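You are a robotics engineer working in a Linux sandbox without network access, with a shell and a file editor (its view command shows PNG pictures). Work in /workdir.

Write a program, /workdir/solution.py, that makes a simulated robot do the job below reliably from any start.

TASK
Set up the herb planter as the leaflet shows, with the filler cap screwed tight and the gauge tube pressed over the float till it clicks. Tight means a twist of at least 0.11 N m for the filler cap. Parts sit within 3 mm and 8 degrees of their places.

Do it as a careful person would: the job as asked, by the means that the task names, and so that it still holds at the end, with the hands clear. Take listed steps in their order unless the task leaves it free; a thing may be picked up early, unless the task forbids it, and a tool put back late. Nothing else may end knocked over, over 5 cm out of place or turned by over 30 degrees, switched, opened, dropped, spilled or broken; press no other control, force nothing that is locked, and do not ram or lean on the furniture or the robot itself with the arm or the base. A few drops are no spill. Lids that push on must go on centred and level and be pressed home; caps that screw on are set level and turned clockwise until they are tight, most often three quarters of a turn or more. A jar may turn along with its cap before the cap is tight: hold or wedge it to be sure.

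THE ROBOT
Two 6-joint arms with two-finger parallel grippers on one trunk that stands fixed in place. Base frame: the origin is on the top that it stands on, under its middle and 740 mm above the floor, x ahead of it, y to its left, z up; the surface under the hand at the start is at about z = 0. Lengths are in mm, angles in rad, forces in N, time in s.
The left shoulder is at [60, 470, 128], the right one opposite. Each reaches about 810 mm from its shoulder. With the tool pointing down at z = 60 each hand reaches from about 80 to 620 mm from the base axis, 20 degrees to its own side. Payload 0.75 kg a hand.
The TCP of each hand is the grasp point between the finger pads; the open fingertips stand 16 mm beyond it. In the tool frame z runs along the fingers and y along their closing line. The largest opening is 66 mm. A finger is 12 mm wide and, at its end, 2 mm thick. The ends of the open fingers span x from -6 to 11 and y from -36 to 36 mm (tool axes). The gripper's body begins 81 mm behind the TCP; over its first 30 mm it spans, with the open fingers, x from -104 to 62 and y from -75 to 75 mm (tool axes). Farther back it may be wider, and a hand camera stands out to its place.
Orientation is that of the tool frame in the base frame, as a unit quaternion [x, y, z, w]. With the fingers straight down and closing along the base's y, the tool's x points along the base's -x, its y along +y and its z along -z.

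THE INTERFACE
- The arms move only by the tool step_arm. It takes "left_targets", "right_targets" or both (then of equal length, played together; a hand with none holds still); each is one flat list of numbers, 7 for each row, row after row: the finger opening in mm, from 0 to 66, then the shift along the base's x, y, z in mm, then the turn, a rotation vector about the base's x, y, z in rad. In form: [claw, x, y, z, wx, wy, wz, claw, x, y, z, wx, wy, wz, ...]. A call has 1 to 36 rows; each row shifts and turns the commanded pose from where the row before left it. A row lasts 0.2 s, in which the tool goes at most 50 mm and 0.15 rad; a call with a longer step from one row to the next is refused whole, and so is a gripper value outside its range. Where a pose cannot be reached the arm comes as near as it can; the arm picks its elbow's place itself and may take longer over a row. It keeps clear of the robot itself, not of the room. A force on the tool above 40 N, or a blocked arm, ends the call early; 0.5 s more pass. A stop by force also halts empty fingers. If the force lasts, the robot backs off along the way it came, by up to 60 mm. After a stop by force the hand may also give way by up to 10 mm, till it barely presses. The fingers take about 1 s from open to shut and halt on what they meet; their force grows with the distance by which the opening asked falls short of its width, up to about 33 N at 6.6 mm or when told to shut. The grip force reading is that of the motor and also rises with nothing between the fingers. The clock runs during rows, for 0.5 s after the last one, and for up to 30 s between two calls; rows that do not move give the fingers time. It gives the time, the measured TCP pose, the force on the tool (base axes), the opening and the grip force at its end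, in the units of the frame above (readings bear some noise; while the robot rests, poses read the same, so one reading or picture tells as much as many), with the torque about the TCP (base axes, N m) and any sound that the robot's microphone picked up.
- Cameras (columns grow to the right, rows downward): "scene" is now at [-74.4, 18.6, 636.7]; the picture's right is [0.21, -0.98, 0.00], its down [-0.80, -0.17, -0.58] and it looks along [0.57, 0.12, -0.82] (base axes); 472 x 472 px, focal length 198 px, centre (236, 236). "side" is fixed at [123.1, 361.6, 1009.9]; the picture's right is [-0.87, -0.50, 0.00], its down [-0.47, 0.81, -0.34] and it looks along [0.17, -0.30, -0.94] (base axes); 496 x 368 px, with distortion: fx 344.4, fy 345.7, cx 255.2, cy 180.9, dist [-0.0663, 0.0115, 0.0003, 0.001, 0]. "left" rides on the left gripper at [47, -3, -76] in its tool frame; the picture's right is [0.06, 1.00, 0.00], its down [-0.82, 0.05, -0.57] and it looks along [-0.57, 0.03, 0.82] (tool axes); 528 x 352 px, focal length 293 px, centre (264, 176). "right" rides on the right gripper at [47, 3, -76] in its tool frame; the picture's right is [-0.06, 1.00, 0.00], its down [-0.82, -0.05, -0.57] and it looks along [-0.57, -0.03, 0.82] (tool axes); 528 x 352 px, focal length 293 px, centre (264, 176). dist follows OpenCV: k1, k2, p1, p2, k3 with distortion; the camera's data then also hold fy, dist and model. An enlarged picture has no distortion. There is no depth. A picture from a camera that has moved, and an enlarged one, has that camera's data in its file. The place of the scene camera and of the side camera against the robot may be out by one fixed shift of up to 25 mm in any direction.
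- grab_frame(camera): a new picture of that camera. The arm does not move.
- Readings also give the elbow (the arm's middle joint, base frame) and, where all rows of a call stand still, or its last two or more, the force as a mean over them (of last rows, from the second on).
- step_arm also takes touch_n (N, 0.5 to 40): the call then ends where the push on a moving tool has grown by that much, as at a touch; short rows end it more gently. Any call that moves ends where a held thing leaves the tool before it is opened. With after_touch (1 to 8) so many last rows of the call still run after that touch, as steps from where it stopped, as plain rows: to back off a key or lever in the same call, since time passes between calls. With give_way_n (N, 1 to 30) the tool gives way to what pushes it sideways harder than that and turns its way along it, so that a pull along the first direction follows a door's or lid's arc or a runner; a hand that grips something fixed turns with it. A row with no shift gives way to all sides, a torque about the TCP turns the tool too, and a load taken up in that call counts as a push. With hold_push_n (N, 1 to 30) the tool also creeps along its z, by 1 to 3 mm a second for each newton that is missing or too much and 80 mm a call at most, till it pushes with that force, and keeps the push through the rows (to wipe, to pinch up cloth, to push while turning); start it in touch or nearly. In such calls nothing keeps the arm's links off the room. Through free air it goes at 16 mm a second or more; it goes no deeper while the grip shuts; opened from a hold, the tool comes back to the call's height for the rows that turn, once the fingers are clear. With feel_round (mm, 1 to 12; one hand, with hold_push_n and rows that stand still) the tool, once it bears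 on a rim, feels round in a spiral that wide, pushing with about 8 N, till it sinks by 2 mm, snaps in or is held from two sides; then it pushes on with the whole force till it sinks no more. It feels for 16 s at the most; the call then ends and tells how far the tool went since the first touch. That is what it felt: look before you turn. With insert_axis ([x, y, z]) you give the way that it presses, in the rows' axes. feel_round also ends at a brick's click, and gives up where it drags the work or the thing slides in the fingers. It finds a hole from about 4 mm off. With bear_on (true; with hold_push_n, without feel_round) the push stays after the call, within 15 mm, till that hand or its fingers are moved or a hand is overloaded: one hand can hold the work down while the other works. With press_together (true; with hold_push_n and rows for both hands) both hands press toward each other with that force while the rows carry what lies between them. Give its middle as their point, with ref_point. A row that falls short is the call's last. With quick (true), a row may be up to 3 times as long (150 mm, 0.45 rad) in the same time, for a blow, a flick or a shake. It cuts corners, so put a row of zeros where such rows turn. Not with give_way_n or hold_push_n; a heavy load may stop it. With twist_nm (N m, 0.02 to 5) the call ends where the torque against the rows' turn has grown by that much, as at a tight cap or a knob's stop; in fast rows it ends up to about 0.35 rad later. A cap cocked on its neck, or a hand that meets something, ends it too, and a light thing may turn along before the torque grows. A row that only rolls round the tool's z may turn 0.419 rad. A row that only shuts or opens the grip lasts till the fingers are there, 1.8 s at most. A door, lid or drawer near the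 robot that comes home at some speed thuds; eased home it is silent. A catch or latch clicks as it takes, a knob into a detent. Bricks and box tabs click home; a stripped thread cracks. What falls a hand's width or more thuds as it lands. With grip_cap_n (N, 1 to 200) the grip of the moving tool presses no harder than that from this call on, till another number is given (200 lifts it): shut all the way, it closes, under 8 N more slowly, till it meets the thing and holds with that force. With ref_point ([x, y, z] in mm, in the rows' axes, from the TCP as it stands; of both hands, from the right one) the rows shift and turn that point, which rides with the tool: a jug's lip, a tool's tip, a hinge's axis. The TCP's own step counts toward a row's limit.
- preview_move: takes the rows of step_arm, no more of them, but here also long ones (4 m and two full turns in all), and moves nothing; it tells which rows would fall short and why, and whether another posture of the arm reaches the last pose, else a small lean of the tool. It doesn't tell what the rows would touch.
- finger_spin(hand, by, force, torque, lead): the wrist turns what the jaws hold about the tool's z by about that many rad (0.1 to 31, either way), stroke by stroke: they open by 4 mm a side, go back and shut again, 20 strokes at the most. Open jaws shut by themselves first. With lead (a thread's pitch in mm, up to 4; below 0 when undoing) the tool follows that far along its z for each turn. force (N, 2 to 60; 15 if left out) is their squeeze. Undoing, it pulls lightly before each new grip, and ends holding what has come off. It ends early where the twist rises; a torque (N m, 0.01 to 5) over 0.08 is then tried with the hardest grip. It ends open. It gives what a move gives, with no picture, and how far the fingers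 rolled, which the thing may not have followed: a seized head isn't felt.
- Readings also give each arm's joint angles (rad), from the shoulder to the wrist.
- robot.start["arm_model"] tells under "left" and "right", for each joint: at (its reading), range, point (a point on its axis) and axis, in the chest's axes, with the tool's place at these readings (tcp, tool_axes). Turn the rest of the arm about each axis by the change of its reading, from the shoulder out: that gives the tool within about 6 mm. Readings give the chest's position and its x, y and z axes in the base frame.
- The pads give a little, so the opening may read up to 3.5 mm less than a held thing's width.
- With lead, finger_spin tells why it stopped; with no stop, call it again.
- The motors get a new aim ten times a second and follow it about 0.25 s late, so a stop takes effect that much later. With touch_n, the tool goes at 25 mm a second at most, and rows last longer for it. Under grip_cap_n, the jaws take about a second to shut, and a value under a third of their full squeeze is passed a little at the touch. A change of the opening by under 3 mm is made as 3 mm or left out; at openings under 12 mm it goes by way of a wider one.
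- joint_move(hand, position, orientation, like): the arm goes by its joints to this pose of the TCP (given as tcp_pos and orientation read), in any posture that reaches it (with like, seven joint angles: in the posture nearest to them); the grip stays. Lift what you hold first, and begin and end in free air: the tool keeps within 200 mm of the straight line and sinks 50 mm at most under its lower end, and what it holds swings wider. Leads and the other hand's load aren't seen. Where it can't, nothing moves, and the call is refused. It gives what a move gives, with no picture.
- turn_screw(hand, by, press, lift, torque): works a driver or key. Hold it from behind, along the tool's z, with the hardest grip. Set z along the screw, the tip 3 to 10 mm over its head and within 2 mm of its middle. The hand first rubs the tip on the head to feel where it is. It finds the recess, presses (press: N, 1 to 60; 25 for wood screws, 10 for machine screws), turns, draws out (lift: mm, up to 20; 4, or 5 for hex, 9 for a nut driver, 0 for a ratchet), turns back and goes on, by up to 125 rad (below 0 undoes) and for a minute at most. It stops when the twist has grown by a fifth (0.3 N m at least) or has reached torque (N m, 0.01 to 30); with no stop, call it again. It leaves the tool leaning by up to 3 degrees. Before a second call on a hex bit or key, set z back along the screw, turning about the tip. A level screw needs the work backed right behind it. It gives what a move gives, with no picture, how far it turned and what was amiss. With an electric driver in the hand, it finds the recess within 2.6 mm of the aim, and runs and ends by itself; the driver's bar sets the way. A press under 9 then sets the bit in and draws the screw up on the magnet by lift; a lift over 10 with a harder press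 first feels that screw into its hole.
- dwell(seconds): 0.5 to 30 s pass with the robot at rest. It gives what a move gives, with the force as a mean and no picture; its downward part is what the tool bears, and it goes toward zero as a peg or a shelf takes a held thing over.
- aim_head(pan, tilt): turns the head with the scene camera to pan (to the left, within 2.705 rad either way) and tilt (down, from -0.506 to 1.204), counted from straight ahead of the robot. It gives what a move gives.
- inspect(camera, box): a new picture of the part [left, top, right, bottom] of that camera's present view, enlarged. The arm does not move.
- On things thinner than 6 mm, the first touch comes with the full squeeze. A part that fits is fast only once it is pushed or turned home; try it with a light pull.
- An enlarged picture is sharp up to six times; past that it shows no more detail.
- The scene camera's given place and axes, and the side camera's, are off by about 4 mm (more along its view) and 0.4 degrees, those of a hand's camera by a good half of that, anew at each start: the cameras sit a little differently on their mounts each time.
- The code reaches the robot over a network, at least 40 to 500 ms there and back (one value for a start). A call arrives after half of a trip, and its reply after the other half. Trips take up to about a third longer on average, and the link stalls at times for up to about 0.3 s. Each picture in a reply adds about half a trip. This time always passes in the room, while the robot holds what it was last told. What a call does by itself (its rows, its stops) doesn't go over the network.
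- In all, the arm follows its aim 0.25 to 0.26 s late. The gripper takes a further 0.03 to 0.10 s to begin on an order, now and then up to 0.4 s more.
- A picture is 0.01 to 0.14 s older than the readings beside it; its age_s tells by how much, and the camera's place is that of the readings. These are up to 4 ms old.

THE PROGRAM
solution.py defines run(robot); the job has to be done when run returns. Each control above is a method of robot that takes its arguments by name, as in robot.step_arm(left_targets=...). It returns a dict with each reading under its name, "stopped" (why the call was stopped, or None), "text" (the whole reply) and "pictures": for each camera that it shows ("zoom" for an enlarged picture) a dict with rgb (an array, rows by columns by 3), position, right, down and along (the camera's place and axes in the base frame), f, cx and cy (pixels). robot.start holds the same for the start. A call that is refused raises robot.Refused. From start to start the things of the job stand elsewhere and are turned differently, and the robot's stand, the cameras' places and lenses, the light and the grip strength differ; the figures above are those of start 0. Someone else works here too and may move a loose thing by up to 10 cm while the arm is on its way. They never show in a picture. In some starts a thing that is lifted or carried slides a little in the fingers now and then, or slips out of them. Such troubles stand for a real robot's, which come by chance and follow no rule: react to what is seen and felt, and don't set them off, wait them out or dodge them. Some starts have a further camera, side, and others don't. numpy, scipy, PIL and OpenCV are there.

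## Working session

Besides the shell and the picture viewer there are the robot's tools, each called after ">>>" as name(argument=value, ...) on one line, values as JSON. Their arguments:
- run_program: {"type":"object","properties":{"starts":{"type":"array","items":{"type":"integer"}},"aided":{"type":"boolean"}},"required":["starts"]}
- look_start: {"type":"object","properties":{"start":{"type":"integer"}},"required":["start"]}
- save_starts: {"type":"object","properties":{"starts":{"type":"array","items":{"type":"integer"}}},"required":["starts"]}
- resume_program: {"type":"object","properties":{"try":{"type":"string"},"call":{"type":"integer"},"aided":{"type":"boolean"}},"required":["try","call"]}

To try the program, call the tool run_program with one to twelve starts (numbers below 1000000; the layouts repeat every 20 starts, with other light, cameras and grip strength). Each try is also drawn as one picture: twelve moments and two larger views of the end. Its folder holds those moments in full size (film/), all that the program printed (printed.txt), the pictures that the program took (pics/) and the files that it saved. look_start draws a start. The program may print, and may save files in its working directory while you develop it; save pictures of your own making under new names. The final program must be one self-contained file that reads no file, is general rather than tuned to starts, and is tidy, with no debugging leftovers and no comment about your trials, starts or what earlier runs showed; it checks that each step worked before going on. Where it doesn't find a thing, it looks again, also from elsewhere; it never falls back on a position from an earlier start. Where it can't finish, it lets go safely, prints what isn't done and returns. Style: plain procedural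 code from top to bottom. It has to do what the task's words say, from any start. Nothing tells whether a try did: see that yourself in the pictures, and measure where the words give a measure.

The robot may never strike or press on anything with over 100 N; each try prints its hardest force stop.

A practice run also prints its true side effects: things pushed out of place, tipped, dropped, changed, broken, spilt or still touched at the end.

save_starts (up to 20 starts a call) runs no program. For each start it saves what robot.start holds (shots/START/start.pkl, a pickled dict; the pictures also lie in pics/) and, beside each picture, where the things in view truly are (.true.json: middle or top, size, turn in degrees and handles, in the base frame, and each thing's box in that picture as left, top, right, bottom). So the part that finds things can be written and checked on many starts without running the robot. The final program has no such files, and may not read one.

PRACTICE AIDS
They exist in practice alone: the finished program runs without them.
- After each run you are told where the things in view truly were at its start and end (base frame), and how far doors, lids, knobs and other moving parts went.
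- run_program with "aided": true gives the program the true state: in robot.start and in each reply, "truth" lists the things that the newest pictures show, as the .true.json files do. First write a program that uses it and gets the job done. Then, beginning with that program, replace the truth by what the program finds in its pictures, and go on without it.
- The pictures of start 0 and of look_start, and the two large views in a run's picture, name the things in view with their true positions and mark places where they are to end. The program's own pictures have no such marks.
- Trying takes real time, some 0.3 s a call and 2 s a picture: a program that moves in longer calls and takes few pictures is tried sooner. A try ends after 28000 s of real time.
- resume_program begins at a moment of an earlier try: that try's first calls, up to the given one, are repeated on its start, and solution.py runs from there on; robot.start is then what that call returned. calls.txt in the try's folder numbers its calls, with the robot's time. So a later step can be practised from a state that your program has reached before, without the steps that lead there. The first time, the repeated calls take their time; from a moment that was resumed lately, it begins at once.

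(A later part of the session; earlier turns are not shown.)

>>> run_program(starts=[0,1,2,4,5,6,7,9,14,16,17,19], aided=true)

```text
start 0: the program ran to its end; ended at 1149 s after 711 calls; force stops 0; side effects: none; picture: runs/014_start0/film.png
truly, at the start (base frame, mm): herb planter middle [397.0, 97.0, 35.0], turned 109.0 degrees; orange basil pot middle [358.0, 384.0, 35.0], turned -90.0 degrees; orange basil marker middle [272.0, 478.0, 45.0], turned -90.0 degrees; small cloche middle [464.0, -182.0, 37.0], turned -98.0 degrees; blue parsley pot middle [273.0, 383.0, 35.0], turned -90.0 degrees; blue parsley marker middle [442.0, 480.0, 45.0], turned -90.0 degrees; small cloche middle [380.0, -169.0, 37.0], turned -98.0 degrees; yellow chives pot middle [443.0, 385.0, 35.0], turned -90.0 degrees; yellow chives marker middle [357.0, 479.0, 45.0], turned -90.0 degrees; small cloche middle [296.0, -157.0, 37.0], turned -98.0 degrees; red-tipped float middle [366.0, -263.0, 35.0], turned -98.0 degrees; gauge tube middle [450.0, -276.0, 38.0], turned -98.0 degrees; filler cap middle [282.0, -251.0, 13.0], turned -98.0 degrees; grey parts tray middle [374.0, -209.0, 8.0], turned -98.0 degrees; planter leaflet middle [629.0, 114.0, 133.0], turned -90.0 degrees; grey parts tray middle [358.0, 424.0, 10.0], turned -90.0 degrees
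truly, at the end (base frame, mm): herb planter middle [395.0, 97.0, 35.0], turned 110.0 degrees; orange basil pot middle [445.0, 3.0, 52.0], turned -149.0 degrees; orange basil marker middle [394.0, -15.0, 96.0], turned 110.0 degrees; small cloche middle [423.0, 70.0, 88.0], turned -12.0 degrees; blue parsley pot middle [423.0, 70.0, 52.0], turned -55.0 degrees; blue parsley marker middle [372.0, 52.0, 96.0], turned -71.0 degrees; small cloche middle [445.0, 2.0, 88.0], turned -53.0 degrees; yellow chives pot middle [399.0, 135.0, 52.0], turned -70.0 degrees; yellow chives marker middle [349.0, 118.0, 96.0], turned -70.0 degrees; small cloche middle [399.0, 135.0, 88.0], turned -35.0 degrees; red-tipped float middle [331.0, 192.0, 74.0], turned 36.0 degrees; gauge tube middle [331.0, 191.0, 90.0], turned -22.0 degrees; filler cap middle [383.0, 210.0, 65.0], turned 19.0 degrees; grey parts tray middle [356.0, 424.0, 10.0], turned -89.0 degrees; grey parts tray middle [374.0, -209.0, 8.0], turned -98.0 degrees
cap: it does not go down into its place; trying again

start 1: the program ran to its end; ended at 481 s after 285 calls; force stops 0; side effects: none; picture: runs/014_start1/film.png
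truly, at the start (base frame, mm): herb planter middle [370.0, 114.0, 35.0], turned -96.0 degrees; orange basil pot middle [368.0, 365.0, 35.0], turned -84.0 degrees; orange basil marker middle [273.0, 450.0, 45.0], turned -84.0 degrees; small cloche middle [458.0, -167.0, 37.0], turned -94.0 degrees; blue parsley pot middle [284.0, 356.0, 35.0], turned -84.0 degrees; blue parsley marker middle [442.0, 469.0, 45.0], turned -84.0 degrees; small cloche middle [373.0, -161.0, 37.0], turned -94.0 degrees; yellow chives pot middle [453.0, 374.0, 35.0], turned -84.0 degrees; yellow chives marker middle [358.0, 460.0, 45.0], turned -84.0 degrees; small cloche middle [289.0, -155.0, 37.0], turned -94.0 degrees; red-tipped float middle [367.0, -256.0, 35.0], turned -94.0 degrees; gauge tube middle [452.0, -261.0, 38.0], turned -94.0 degrees; filler cap middle [282.0, -250.0, 13.0], turned -94.0 degrees; grey parts tray middle [371.0, -201.0, 8.0], turned -94.0 degrees; planter leaflet middle [621.0, 96.0, 133.0], turned -90.0 degrees; grey parts tray middle [364.0, 405.0, 10.0], turned -84.0 degrees
truly, at the end (base frame, mm): herb planter middle [365.0, 118.0, 35.0], turned -98.0 degrees; orange basil pot middle [364.0, 224.0, 52.0], turned -76.0 degrees; orange basil marker middle [415.0, 213.0, 73.0], turned -99.0 degrees; small cloche middle [458.0, -167.0, 37.0], turned -94.0 degrees; blue parsley pot middle [354.0, 156.0, 52.0], turned -94.0 degrees; blue parsley marker middle [442.0, 469.0, 45.0], turned -84.0 degrees; small cloche middle [373.0, -161.0, 37.0], turned -94.0 degrees; yellow chives pot middle [344.0, 86.0, 52.0], turned -99.0 degrees; yellow chives marker middle [358.0, 459.0, 45.0], turned -84.0 degrees; small cloche middle [289.0, -155.0, 37.0],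 turned -94.0 degrees; red-tipped float middle [367.0, -256.0, 35.0], turned -94.0 degrees; gauge tube middle [452.0, -261.0, 38.0], turned -94.0 degrees; filler cap middle [324.0, 13.0, 65.0], turned -152.0 degrees; grey parts tray middle [371.0, -201.0, 8.0], turned -94.0 degrees; grey parts tray middle [364.0, 405.0, 10.0], turned -84.0 degrees
orange marker: it did not stay where it was set; trying again
orange marker: it is not where it was; trying again
orange marker: it is not where it was; trying again
orange marker: it is not where it was; trying again
orange marker: it is not where it was; trying again
orange marker: it is not where it was; trying again
Not done: orange marker, blue marker, yellow marker, cloche 1, cloche 2, cloche 3, float, tube (it does not get into its place)

start 2: the program ran to its end; ended at 1011 s after 692 calls; force stops 0; side effects: none; picture: runs/014_start2/film.png
truly, at the start (base frame, mm): herb planter middle [363.0, 149.0, 35.0], turned 163.0 degrees; orange basil pot middle [364.0, 344.0, 35.0], turned -93.0 degrees; orange basil marker middle [284.0, 444.0, 45.0], turned -93.0 degrees; small cloche middle [467.0, -176.0, 37.0], turned -91.0 degrees; blue parsley pot middle [279.0, 349.0, 35.0], turned -93.0 degrees; blue parsley marker middle [454.0, 435.0, 45.0], turned -93.0 degrees; small cloche middle [382.0, -174.0, 37.0], turned -91.0 degrees; yellow chives pot middle [449.0, 340.0, 35.0], turned -93.0 degrees; yellow chives marker middle [369.0, 439.0, 45.0], turned -93.0 degrees; small cloche middle [297.0, -172.0, 37.0], turned -91.0 degrees; red-tipped float middle [380.0, -269.0, 35.0], turned -91.0 degrees; gauge tube middle [465.0, -271.0, 38.0], turned -91.0 degrees; filler cap middle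 [295.0, -267.0, 13.0], turned -91.0 degrees; grey parts tray middle [381.0, -214.0, 8.0], turned -91.0 degrees; planter leaflet middle [630.0, 100.0, 133.0], turned -90.0 degrees; grey parts tray middle [366.0, 384.0, 10.0], turned -93.0 degrees
truly, at the end (base frame, mm): herb planter middle [366.0, 159.0, 35.0], turned 159.0 degrees; orange basil pot middle [470.0, 136.0, 52.0], turned -115.0 degrees; orange basil marker middle [451.0, 86.0, 96.0], turned -21.0 degrees; small cloche middle [470.0, 136.0, 88.0], turned -5.0 degrees; blue parsley pot middle [404.0, 161.0, 52.0], turned -121.0 degrees; blue parsley marker middle [385.0, 110.0, 96.0], turned 159.0 degrees; small cloche middle [404.0, 161.0, 88.0], turned -8.0 degrees; yellow chives pot middle [340.0, 186.0, 52.0], turned -120.0 degrees; yellow chives marker middle [320.0, 136.0, 96.0], turned -21.0 degrees; small cloche middle [339.0, 186.0, 88.0], turned -53.0 degrees; red-tipped float middle [253.0, 171.0, 74.0], turned -22.0 degrees; gauge tube middle [253.0, 171.0, 89.0], turned -7.0 degrees; filler cap middle [273.0, 222.0, 65.0], turned 9.0 degrees; grey parts tray middle [381.0, -214.0, 8.0], turned -91.0 degrees; grey parts tray middle [365.0, 384.0, 10.0], turned -93.0 degrees

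start 4: the program ran to its end; ended at 1074 s after 571 calls; force stops 0; side effects: none; picture: runs/014_start4/film.png
truly, at the start (base frame, mm): herb planter middle [296.0, 159.0, 35.0], turned -162.0 degrees; orange basil pot middle [358.0, 359.0, 35.0], turned -88.0 degrees; orange basil marker middle [270.0, 451.0, 45.0], turned -88.0 degrees; small cloche middle [445.0, -150.0, 37.0], turned -90.0 degrees; blue parsley pot middle [273.0, 356.0, 35.0], turned -88.0 degrees; blue parsley marker middle [440.0, 457.0, 45.0], turned -88.0 degrees; small cloche middle [360.0, -150.0, 37.0], turned -90.0 degrees; yellow chives pot middle [443.0, 362.0, 35.0], turned -88.0 degrees; yellow chives marker middle [355.0, 454.0, 45.0], turned -88.0 degrees; small cloche middle [275.0, -150.0, 37.0], turned -90.0 degrees; red-tipped float middle [360.0, -245.0, 35.0], turned -90.0 degrees; gauge tube middle [445.0, -245.0, 38.0], turned -90.0 degrees; filler cap middle [275.0, -245.0, 13.0], turned -90.0 degrees; grey parts tray middle [360.0, -190.0, 8.0], turned -90.0 degrees; planter leaflet middle [615.0, 164.0, 133.0], turned -88.0 degrees; grey parts tray middle [357.0, 399.0, 10.0], turned -88.0 degrees
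truly, at the end (base frame, mm): herb planter middle [296.0, 162.0, 35.0], turned -163.0 degrees; orange basil pot middle [392.0, 208.0, 52.0], turned -87.0 degrees; orange basil marker middle [407.0, 158.0, 96.0], turned 17.0 degrees; small cloche middle [257.0, 168.0, 88.0], turned -38.0 degrees; blue parsley pot middle [325.0, 188.0, 52.0], turned -68.0 degrees; blue parsley marker middle [341.0, 135.0, 96.0], turned 17.0 degrees; small cloche middle [392.0, 208.0, 88.0], turned -33.0 degrees; yellow chives pot middle [257.0, 168.0, 52.0], turned -73.0 degrees; yellow chives marker middle [274.0, 117.0, 96.0], turned 17.0 degrees; small cloche middle [326.0, 188.0, 88.0], turned -49.0 degrees; red-tipped float middle [199.0, 103.0, 74.0], turned 12.0 degrees; gauge tube middle [199.0, 103.0, 89.0], turned -25.0 degrees; filler cap middle [183.0, 155.0, 65.0], turned -21.0 degrees; grey parts tray middle [360.0, -191.0, 8.0], turned -90.0 degrees; grey parts tray middle [356.0, 399.0, 10.0], turned -88.0 degrees

start 5: the program ran to its end; ended at 1200 s after 681 calls; force stops 0; side effects: none; picture: runs/014_start5/film.png
truly, at the start (base frame, mm): herb planter middle [291.0, 127.0, 35.0], turned -7.0 degrees; orange basil pot middle [365.0, 345.0, 35.0], turned -93.0 degrees; orange basil marker middle [286.0, 445.0, 45.0], turned -93.0 degrees; small cloche middle [445.0, -150.0, 37.0], turned -90.0 degrees; blue parsley pot middle [281.0, 350.0, 35.0], turned -93.0 degrees; blue parsley marker middle [455.0, 435.0, 45.0], turned -93.0 degrees; small cloche middle [360.0, -150.0, 37.0], turned -90.0 degrees; yellow chives pot middle [450.0, 340.0, 35.0], turned -93.0 degrees; yellow chives marker middle [371.0, 440.0, 45.0],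 turned -93.0 degrees; small cloche middle [275.0, -150.0, 37.0], turned -90.0 degrees; red-tipped float middle [360.0, -245.0, 35.0], turned -90.0 degrees; gauge tube middle [445.0, -245.0, 38.0], turned -90.0 degrees; filler cap middle [275.0, -245.0, 13.0], turned -90.0 degrees; grey parts tray middle [360.0, -190.0, 8.0], turned -90.0 degrees; grey parts tray middle [368.0, 385.0, 10.0], turned -93.0 degrees
truly, at the end (base frame, mm): herb planter middle [345.0, 145.0, 35.0], turned -7.0 degrees; orange basil pot middle [239.0, 142.0, 52.0], turned -111.0 degrees; orange basil marker middle [245.0, 194.0, 96.0], turned -7.0 degrees; small cloche middle [390.0, 124.0, 95.0], turned -57.0 degrees; blue parsley pot middle [308.0, 134.0, 52.0], turned -82.0 degrees; blue parsley marker middle [315.0, 187.0, 96.0], turned -7.0 degrees; small cloche middle [247.0, 130.0, 95.0], turned -48.0 degrees; yellow chives pot middle [378.0, 125.0, 52.0], turned -93.0 degrees; yellow chives marker middle [384.0, 180.0, 96.0], turned -7.0 degrees; small cloche middle [308.0, 134.0, 88.0], turned -65.0 degrees; red-tipped float middle [458.0, 162.0, 74.0], turned 2.0 degrees; gauge tube middle [457.0, 162.0, 89.0], turned -2.0 degrees; filler cap middle [451.0, 107.0, 65.0], turned 40.0 degrees; grey parts tray middle [360.0, -190.0, 8.0], turned -90.0 degrees; grey parts tray middle [366.0, 385.0, 10.0], turned -93.0 degrees
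cap: it is not where it was; trying again
tube: stopped in row 6 (left hand): the held thing left the tool; the commanded pose is now the measured one; trying again
tube: it is not where it was; trying again
tube: it is not where it was; trying again
tube: it is not where it was; trying again
Not done: tube (it does not get into its place)

start 6: the program ran to its end; ended at 917 s after 567 calls; force stops 0; side effects: none; picture: runs/014_start6/film.png
truly, at the start (base frame, mm): herb planter middle [348.0, 116.0, 35.0], turned -86.0 degrees; orange basil pot middle [362.0, 376.0, 35.0], turned -95.0 degrees; orange basil marker middle [287.0, 478.0, 45.0], turned -95.0 degrees; small cloche middle [465.0, -196.0, 37.0], turned -95.0 degrees; blue parsley pot middle [278.0, 384.0, 35.0], turned -95.0 degrees; blue parsley marker middle [456.0, 462.0, 45.0], turned -95.0 degrees; small cloche middle [380.0, -188.0, 37.0], turned -95.0 degrees; yellow chives pot middle [447.0, 368.0, 35.0], turned -95.0 degrees; yellow chives marker middle [371.0, 470.0, 45.0], turned -95.0 degrees; small cloche middle [295.0, -180.0, 37.0], turned -95.0 degrees; red-tipped float middle [371.0, -283.0, 35.0], turned -95.0 degrees; gauge tube middle [456.0, -291.0, 38.0], turned -95.0 degrees; filler cap middle [286.0, -275.0, 13.0], turned -95.0 degrees; grey parts tray middle [376.0, -228.0, 8.0], turned -95.0 degrees; grey parts tray middle [366.0, 416.0, 10.0], turned -95.0 degrees
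truly, at the end (base frame, mm): herb planter middle [328.0, 97.0, 35.0], turned -92.0 degrees; orange basil pot middle [316.0, 203.0, 52.0], turned -106.0 degrees; orange basil marker middle [369.0, 200.0, 96.0], turned 88.0 degrees; small cloche middle [316.0, 203.0, 88.0], turned -15.0 degrees; blue parsley pot middle [314.0, 132.0, 52.0], turned -88.0 degrees; blue parsley marker middle [366.0, 130.0, 96.0], turned 88.0 degrees; small cloche middle [314.0, 132.0, 88.0], turned -35.0 degrees; yellow chives pot middle [310.0, 62.0, 52.0], turned -170.0 degrees; yellow chives marker middle [361.0, 60.0, 96.0], turned 88.0 degrees; small cloche middle [311.0, 62.0, 88.0], turned -135.0 degrees; red-tipped float middle [352.0, -15.0, 74.0], turned -46.0 degrees; gauge tube middle [352.0, -14.0, 89.0], turned -68.0 degrees; filler cap middle [297.0, -12.0, 65.0], turned -12.0 degrees; grey parts tray middle [378.0, -228.0, 8.0], turned -95.0 degrees; grey parts tray middle [365.0, 416.0, 10.0], turned -95.0 degrees
orange pot: it is not where it was; trying again

start 7: the program ran to its end; ended at 921 s after 646 calls; force stops 0; side effects: none; picture: runs/014_start7/film.png
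truly, at the start (base frame, mm): herb planter middle [293.0, 181.0, 35.0], turned -2.0 degrees; orange basil pot middle [360.0, 358.0, 35.0], turned -89.0 degrees; orange basil marker middle [273.0, 451.0, 45.0], turned -89.0 degrees; small cloche middle [445.0, -150.0, 37.0], turned -90.0 degrees; blue parsley pot middle [275.0, 356.0, 35.0], turned -89.0 degrees; blue parsley marker middle [443.0, 455.0, 45.0], turned -89.0 degrees; small cloche middle [360.0, -150.0, 37.0], turned -90.0 degrees; yellow chives pot middle [445.0, 360.0, 35.0], turned -89.0 degrees; yellow chives marker middle [358.0, 453.0, 45.0], turned -89.0 degrees; small cloche middle [275.0, -150.0, 37.0], turned -90.0 degrees; red-tipped float middle [360.0, -245.0, 35.0], turned -90.0 degrees; gauge tube middle [445.0, -245.0, 38.0], turned -90.0 degrees; filler cap middle [275.0, -245.0, 13.0], turned -90.0 degrees; grey parts tray middle [360.0, -190.0, 8.0], turned -90.0 degrees; planter leaflet middle [610.0, 122.0, 133.0], turned -89.0 degrees; grey parts tray middle [359.0, 398.0, 10.0], turned -89.0 degrees
truly, at the end (base frame, mm): herb planter middle [295.0, 183.0, 35.0], turned -1.0 degrees; orange basil pot middle [190.0, 168.0, 52.0], turned -105.0 degrees; orange basil marker middle [191.0, 221.0, 96.0], turned -1.0 degrees; small cloche middle [445.0, -150.0, 37.0], turned -90.0 degrees; blue parsley pot middle [259.0, 168.0, 52.0], turned -78.0 degrees; blue parsley marker middle [261.0, 221.0, 96.0], turned 0.0 degrees; small cloche middle [258.0, 161.0, 94.0], turned 0.0 degrees; yellow chives pot middle [330.0, 167.0, 52.0], turned -94.0 degrees; yellow chives marker middle [331.0, 219.0, 96.0], turned -1.0 degrees; small cloche middle [189.0, 169.0, 88.0], turned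 -14.0 degrees; red-tipped float middle [360.0, -245.0, 35.0], turned -90.0 degrees; gauge tube middle [445.0, -245.0, 38.0], turned -90.0 degrees; filler cap middle [405.0, 156.0, 65.0], turned 16.0 degrees; grey parts tray middle [360.0, -190.0, 8.0], turned -90.0 degrees; grey parts tray middle [358.0, 398.0, 10.0], turned -88.0 degrees
Not done: cloche 2, cloche 3, float, tube (it does not get into its place)

start 9: the program ran to its end; ended at 804 s after 546 calls; force stops 0; side effects: none; picture: runs/014_start9/film.png
truly, at the start (base frame, mm): herb planter middle [381.0, 84.0, 35.0], turned -92.0 degrees; orange basil pot middle [364.0, 366.0, 35.0], turned -92.0 degrees; orange basil marker middle [282.0, 464.0, 45.0], turned -92.0 degrees; small cloche middle [449.0, -160.0, 37.0], turned -92.0 degrees; blue parsley pot middle [279.0, 369.0, 35.0], turned -92.0 degrees; blue parsley marker middle [452.0, 459.0, 45.0], turned -92.0 degrees; small cloche middle [364.0, -158.0, 37.0], turned -92.0 degrees; yellow chives pot middle [449.0, 364.0, 35.0], turned -92.0 degrees; yellow chives marker middle [367.0, 461.0, 45.0], turned -92.0 degrees; small cloche middle [279.0, -156.0, 37.0], turned -92.0 degrees; red-tipped float middle [361.0, -253.0, 35.0], turned -92.0 degrees; gauge tube middle [446.0, -255.0, 38.0], turned -92.0 degrees; filler cap middle [277.0, -251.0, 13.0], turned -92.0 degrees; grey parts tray middle [363.0, -198.0, 8.0], turned -92.0 degrees; grey parts tray middle [366.0, 406.0, 10.0], turned -92.0 degrees; planter leaflet middle [635.0, 19.0, 133.0], turned -89.0 degrees
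truly, at the end (base frame, mm): herb planter middle [371.0, 83.0, 35.0], turned -96.0 degrees; orange basil pot middle [366.0, 190.0, 52.0], turned -98.0 degrees; orange basil marker middle [419.0, 184.0, 96.0], turned -96.0 degrees; small cloche middle [352.0, 50.0, 88.0], turned -41.0 degrees; blue parsley pot middle [358.0, 119.0, 52.0], turned -100.0 degrees; blue parsley marker middle [411.0, 114.0, 96.0], turned -96.0 degrees; small cloche middle [358.0, 119.0, 88.0], turned -41.0 degrees; yellow chives pot middle [352.0, 50.0, 52.0], turned -100.0 degrees; yellow chives marker middle [404.0, 44.0, 96.0], turned -96.0 degrees; small cloche middle [371.0, 188.0, 93.0], turned -63.0 degrees; red-tipped float middle [388.0, -30.0, 74.0], turned -81.0 degrees; gauge tube middle [388.0, -29.0, 90.0], turned -81.0 degrees; filler cap middle [333.0, -24.0, 65.0], turned -37.0 degrees; grey parts tray middle [364.0, 406.0, 10.0], turned -91.0 degrees; grey parts tray middle [363.0, -198.0, 8.0], turned -92.0 degrees
cloche 1: it is not where it was; trying again

start 14: the program ran to its end; ended at 1017 s after 646 calls; force stops 0; side effects: none; picture: runs/014_start14/film.png
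truly, at the start (base frame, mm): herb planter middle [322.0, 120.0, 35.0], turned -4.0 degrees; orange basil pot middle [367.0, 350.0, 35.0], turned -89.0 degrees; orange basil marker middle [281.0, 444.0, 45.0], turned -89.0 degrees; small cloche middle [448.0, -188.0, 37.0], turned -87.0 degrees; blue parsley pot middle [282.0, 349.0, 35.0], turned -89.0 degrees; blue parsley marker middle [451.0, 446.0, 45.0], turned -89.0 degrees; small cloche middle [363.0, -193.0, 37.0], turned -87.0 degrees; yellow chives pot middle [452.0, 351.0, 35.0], turned -89.0 degrees; yellow chives marker middle [366.0, 445.0, 45.0], turned -89.0 degrees; small cloche middle [278.0, -198.0, 37.0], turned -87.0 degrees; red-tipped float middle [368.0, -288.0, 35.0], turned -87.0 degrees; gauge tube middle [453.0, -283.0, 38.0], turned -87.0 degrees; filler cap middle [284.0, -293.0, 13.0], turned -87.0 degrees; grey parts tray middle [366.0, 390.0, 10.0], turned -89.0 degrees; grey parts tray middle [365.0, -233.0, 8.0], turned -87.0 degrees; planter leaflet middle [633.0, 117.0, 133.0], turned -90.0 degrees
truly, at the end (base frame, mm): herb planter middle [325.0, 127.0, 35.0], turned -1.0 degrees; orange basil pot middle [220.0, 113.0, 52.0], turned -103.0 degrees; orange basil marker middle [221.0, 165.0, 96.0], turned -1.0 degrees; small cloche middle [220.0, 114.0, 88.0], turned -13.0 degrees; blue parsley pot middle [290.0, 112.0, 52.0], turned -102.0 degrees; blue parsley marker middle [291.0, 164.0, 96.0], turned -1.0 degrees; small cloche middle [290.0, 113.0, 88.0], turned -22.0 degrees; yellow chives pot middle [360.0, 110.0, 52.0], turned -90.0 degrees; yellow chives marker middle [361.0, 163.0, 96.0], turned -1.0 degrees; small cloche middle [360.0, 110.0, 88.0], turned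 -23.0 degrees; red-tipped float middle [436.0, 154.0, 74.0], turned -1.0 degrees; gauge tube middle [436.0, 154.0, 89.0], turned -2.0 degrees; filler cap middle [435.0, 99.0, 65.0], turned 9.0 degrees; grey parts tray middle [365.0, -233.0, 8.0], turned -87.0 degrees; grey parts tray middle [366.0, 390.0, 10.0], turned -89.0 degrees

start 16: the program ran to its end; ended at 904 s after 616 calls; force stops 0; side effects: none; picture: runs/014_start16/film.png
truly, at the start (base frame, mm): herb planter middle [370.0, 99.0, 35.0], turned -177.0 degrees; orange basil pot middle [356.0, 376.0, 35.0], turned -97.0 degrees; orange basil marker middle [283.0, 480.0, 45.0], turned -97.0 degrees; small cloche middle [466.0, -161.0, 37.0], turned -88.0 degrees; blue parsley pot middle [272.0, 386.0, 35.0], turned -97.0 degrees; blue parsley marker middle [452.0, 461.0, 45.0], turned -97.0 degrees; small cloche middle [381.0, -164.0, 37.0], turned -88.0 degrees; yellow chives pot middle [441.0, 366.0, 35.0], turned -97.0 degrees; yellow chives marker middle [367.0, 470.0, 45.0], turned -97.0 degrees; small cloche middle [296.0, -167.0, 37.0], turned -88.0 degrees; red-tipped float middle [384.0, -259.0, 35.0], turned -88.0 degrees; gauge tube middle [469.0, -256.0, 38.0], turned -88.0 degrees; filler cap middle [300.0, -261.0, 13.0], turned -88.0 degrees; grey parts tray middle [383.0, -204.0, 8.0], turned -88.0 degrees; planter leaflet middle [634.0, 135.0, 133.0], turned -91.0 degrees; grey parts tray middle [361.0, 416.0, 10.0], turned -97.0 degrees
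truly, at the end (base frame, mm): herb planter middle [370.0, 100.0, 35.0], turned -178.0 degrees; orange basil pot middle [473.0, 120.0, 52.0], turned -83.0 degrees; orange basil marker middle [476.0, 68.0, 96.0], turned -177.0 degrees; small cloche middle [334.0, 115.0, 88.0], turned -30.0 degrees; blue parsley pot middle [403.0, 118.0, 52.0], turned -94.0 degrees; blue parsley marker middle [406.0, 64.0, 96.0], turned -178.0 degrees; small cloche middle [404.0, 118.0, 88.0], turned -27.0 degrees; yellow chives pot middle [334.0, 115.0, 52.0], turned -92.0 degrees; yellow chives marker middle [336.0, 62.0, 96.0], turned -178.0 degrees; small cloche middle [474.0, 120.0, 88.0], turned -40.0 degrees; red-tipped float middle [261.0, 67.0, 74.0], turned -54.0 degrees; gauge tube middle [261.0, 67.0, 89.0], turned -63.0 degrees; filler cap middle [259.0, 121.0, 65.0], turned -81.0 degrees; grey parts tray middle [360.0, 416.0, 10.0], turned -96.0 degrees; grey parts tray middle [382.0, -204.0, 8.0], turned -88.0 degrees
cloche 2: it is not where it was; trying again

start 17: the program ran to its end; ended at 836 s after 580 calls; force stops 0; side effects: none; picture: runs/014_start17/film.png
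truly, at the start (base frame, mm): herb planter middle [378.0, 80.0, 35.0], turned -102.0 degrees; orange basil pot middle [324.0, 371.0, 35.0], turned -87.0 degrees; orange basil marker middle [234.0, 460.0, 45.0], turned -87.0 degrees; small cloche middle [400.0, -157.0, 37.0], turned -89.0 degrees; blue parsley pot middle [239.0, 365.0, 35.0], turned -87.0 degrees; blue parsley marker middle [403.0, 470.0, 45.0], turned -87.0 degrees; small cloche middle [315.0, -159.0, 37.0], turned -89.0 degrees; yellow chives pot middle [409.0, 376.0, 35.0], turned -87.0 degrees; yellow chives marker middle [318.0, 465.0, 45.0], turned -87.0 degrees; small cloche middle [230.0, -161.0, 37.0], turned -89.0 degrees; red-tipped float middle [317.0, -254.0, 35.0], turned -89.0 degrees; gauge tube middle [402.0, -252.0, 38.0], turned -89.0 degrees; filler cap middle [232.0, -256.0, 13.0], turned -89.0 degrees; grey parts tray middle [316.0, -199.0, 8.0], turned -89.0 degrees; grey parts tray middle [322.0, 410.0, 10.0], turned -87.0 degrees
truly, at the end (base frame, mm): herb planter middle [370.0, 84.0, 35.0], turned -105.0 degrees; orange basil pot middle [382.0, 189.0, 52.0], turned -82.0 degrees; orange basil marker middle [434.0, 175.0, 96.0], turned -105.0 degrees; small cloche middle [364.0, 123.0, 88.0], turned -28.0 degrees; blue parsley pot middle [364.0, 122.0, 52.0], turned -115.0 degrees; blue parsley marker middle [415.0, 107.0, 96.0], turned -105.0 degrees; small cloche middle [345.0, 53.0, 88.0], turned -43.0 degrees; yellow chives pot middle [345.0, 54.0, 52.0], turned -104.0 degrees; yellow chives marker middle [396.0, 40.0, 96.0], turned -105.0 degrees; small cloche middle [382.0, 189.0, 88.0], turned -31.0 degrees; red-tipped float middle [368.0, -30.0, 74.0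], turned -74.0 degrees; gauge tube middle [368.0, -30.0, 89.0], turned -74.0 degrees; filler cap middle [315.0, -15.0, 65.0], turned -44.0 degrees; grey parts tray middle [321.0, 410.0, 10.0], turned -86.0 degrees; grey parts tray middle [316.0, -199.0, 8.0], turned -89.0 degrees
cloche 1: it is not where it was; trying again
cloche 2: stopped in row 7 (left hand): the held thing left the tool; the commanded pose is now the measured one; trying again

start 19: the program ran to its end; ended at 1092 s after 642 calls; force stops 1, the hardest at 41 N; side effects: none; picture: runs/014_start19/film.png
truly, at the start (base frame, mm): herb planter middle [426.0, 94.0, 35.0], turned 80.0 degrees; orange basil pot middle [363.0, 372.0, 35.0], turned -95.0 degrees; orange basil marker middle [286.0, 473.0, 45.0], turned -95.0 degrees; small cloche middle [451.0, -156.0, 37.0], turned -91.0 degrees; blue parsley pot middle [278.0, 379.0, 35.0], turned -95.0 degrees; blue parsley marker middle [455.0, 459.0, 45.0], turned -95.0 degrees; small cloche middle [366.0, -154.0, 37.0], turned -91.0 degrees; yellow chives pot middle [447.0, 364.0, 35.0], turned -95.0 degrees; yellow chives marker middle [371.0, 466.0, 45.0], turned -95.0 degrees; small cloche middle [281.0, -153.0, 37.0], turned -91.0 degrees; red-tipped float middle [365.0, -249.0, 35.0], turned -91.0 degrees; gauge tube middle [450.0, -251.0, 38.0], turned -91.0 degrees; filler cap middle [280.0, -248.0, 13.0], turned -91.0 degrees; grey parts tray middle [366.0, -194.0, 8.0], turned -91.0 degrees; grey parts tray middle [366.0, 411.0, 10.0], turned -95.0 degrees
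truly, at the end (base frame, mm): herb planter middle [424.0, 96.0, 35.0], turned 81.0 degrees; orange basil pot middle [423.0, -10.0, 52.0], turned -177.0 degrees; orange basil marker middle [371.0, -2.0, 96.0], turned 81.0 degrees; small cloche middle [444.0, 127.0, 88.0], turned -16.0 degrees; blue parsley pot middle [433.0, 59.0, 52.0], turned -96.0 degrees; blue parsley marker middle [381.0, 68.0, 96.0], turned -99.0 degrees; small cloche middle [423.0, -11.0, 88.0], turned -27.0 degrees; yellow chives pot middle [444.0, 128.0, 52.0], turned -81.0 degrees; yellow chives marker middle [392.0, 136.0, 96.0], turned 81.0 degrees; small cloche middle [433.0, 60.0, 88.0], turned -52.0 degrees; red-tipped float middle [412.0, 210.0, 74.0], turned -40.0 degrees; gauge tube middle [412.0, 209.0, 89.0], turned -29.0 degrees; filler cap middle [466.0, 201.0, 65.0], turned 26.0 degrees; grey parts tray middle [366.0, 411.0, 10.0], turned -95.0 degrees; grey parts tray middle [366.0, -194.0, 8.0], turned -91.0 degrees
```

```bash
cd /workdir && ls dev dev/src runs && wc -l dev/src/*.py
```

```text
dev:
a.py
b.py
ba.py
base0.py
build.sh
core.py
ds.py
err.py
ev.py
log.py
mont.py
msg.py
plan.py
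plot.py
poses.pkl
rp.py
sh.py
shapes.py
show.py
src
t1.py
t2.py
t3.py
t4.py
tools.py
tr.py

dev/src:
01_head.py
02_shapes.py
03_state.py
04_vision.py
05_motion.py
06_find.py
07_plan.py
08_handle.py

runs:
002_start1
004_start5
005_start1
006_start12
006_start8
007_start14
008_start13
008_start18
008_start19
008_start2
008_start3
008_start7
009_start13
009_start19
009_start2
010_start12
010_start14
011_start12
011_start14
011_start3
012_start12
012_start14
012_start3
012_start7
013_start14
013_start18
013_start3
014_start0
014_start1
014_start14
014_start16
014_start17
014_start19
014_start2
014_start4
014_start5
014_start6
014_start7
014_start9
  107 dev/src/01_head.py
   79 dev/src/02_shapes.py
  199 dev/src/03_state.py
  234 dev/src/04_vision.py
  148 dev/src/05_motion.py
  180 dev/src/06_find.py
  126 dev/src/07_plan.py
  221 dev/src/08_handle.py
 1294 total
```

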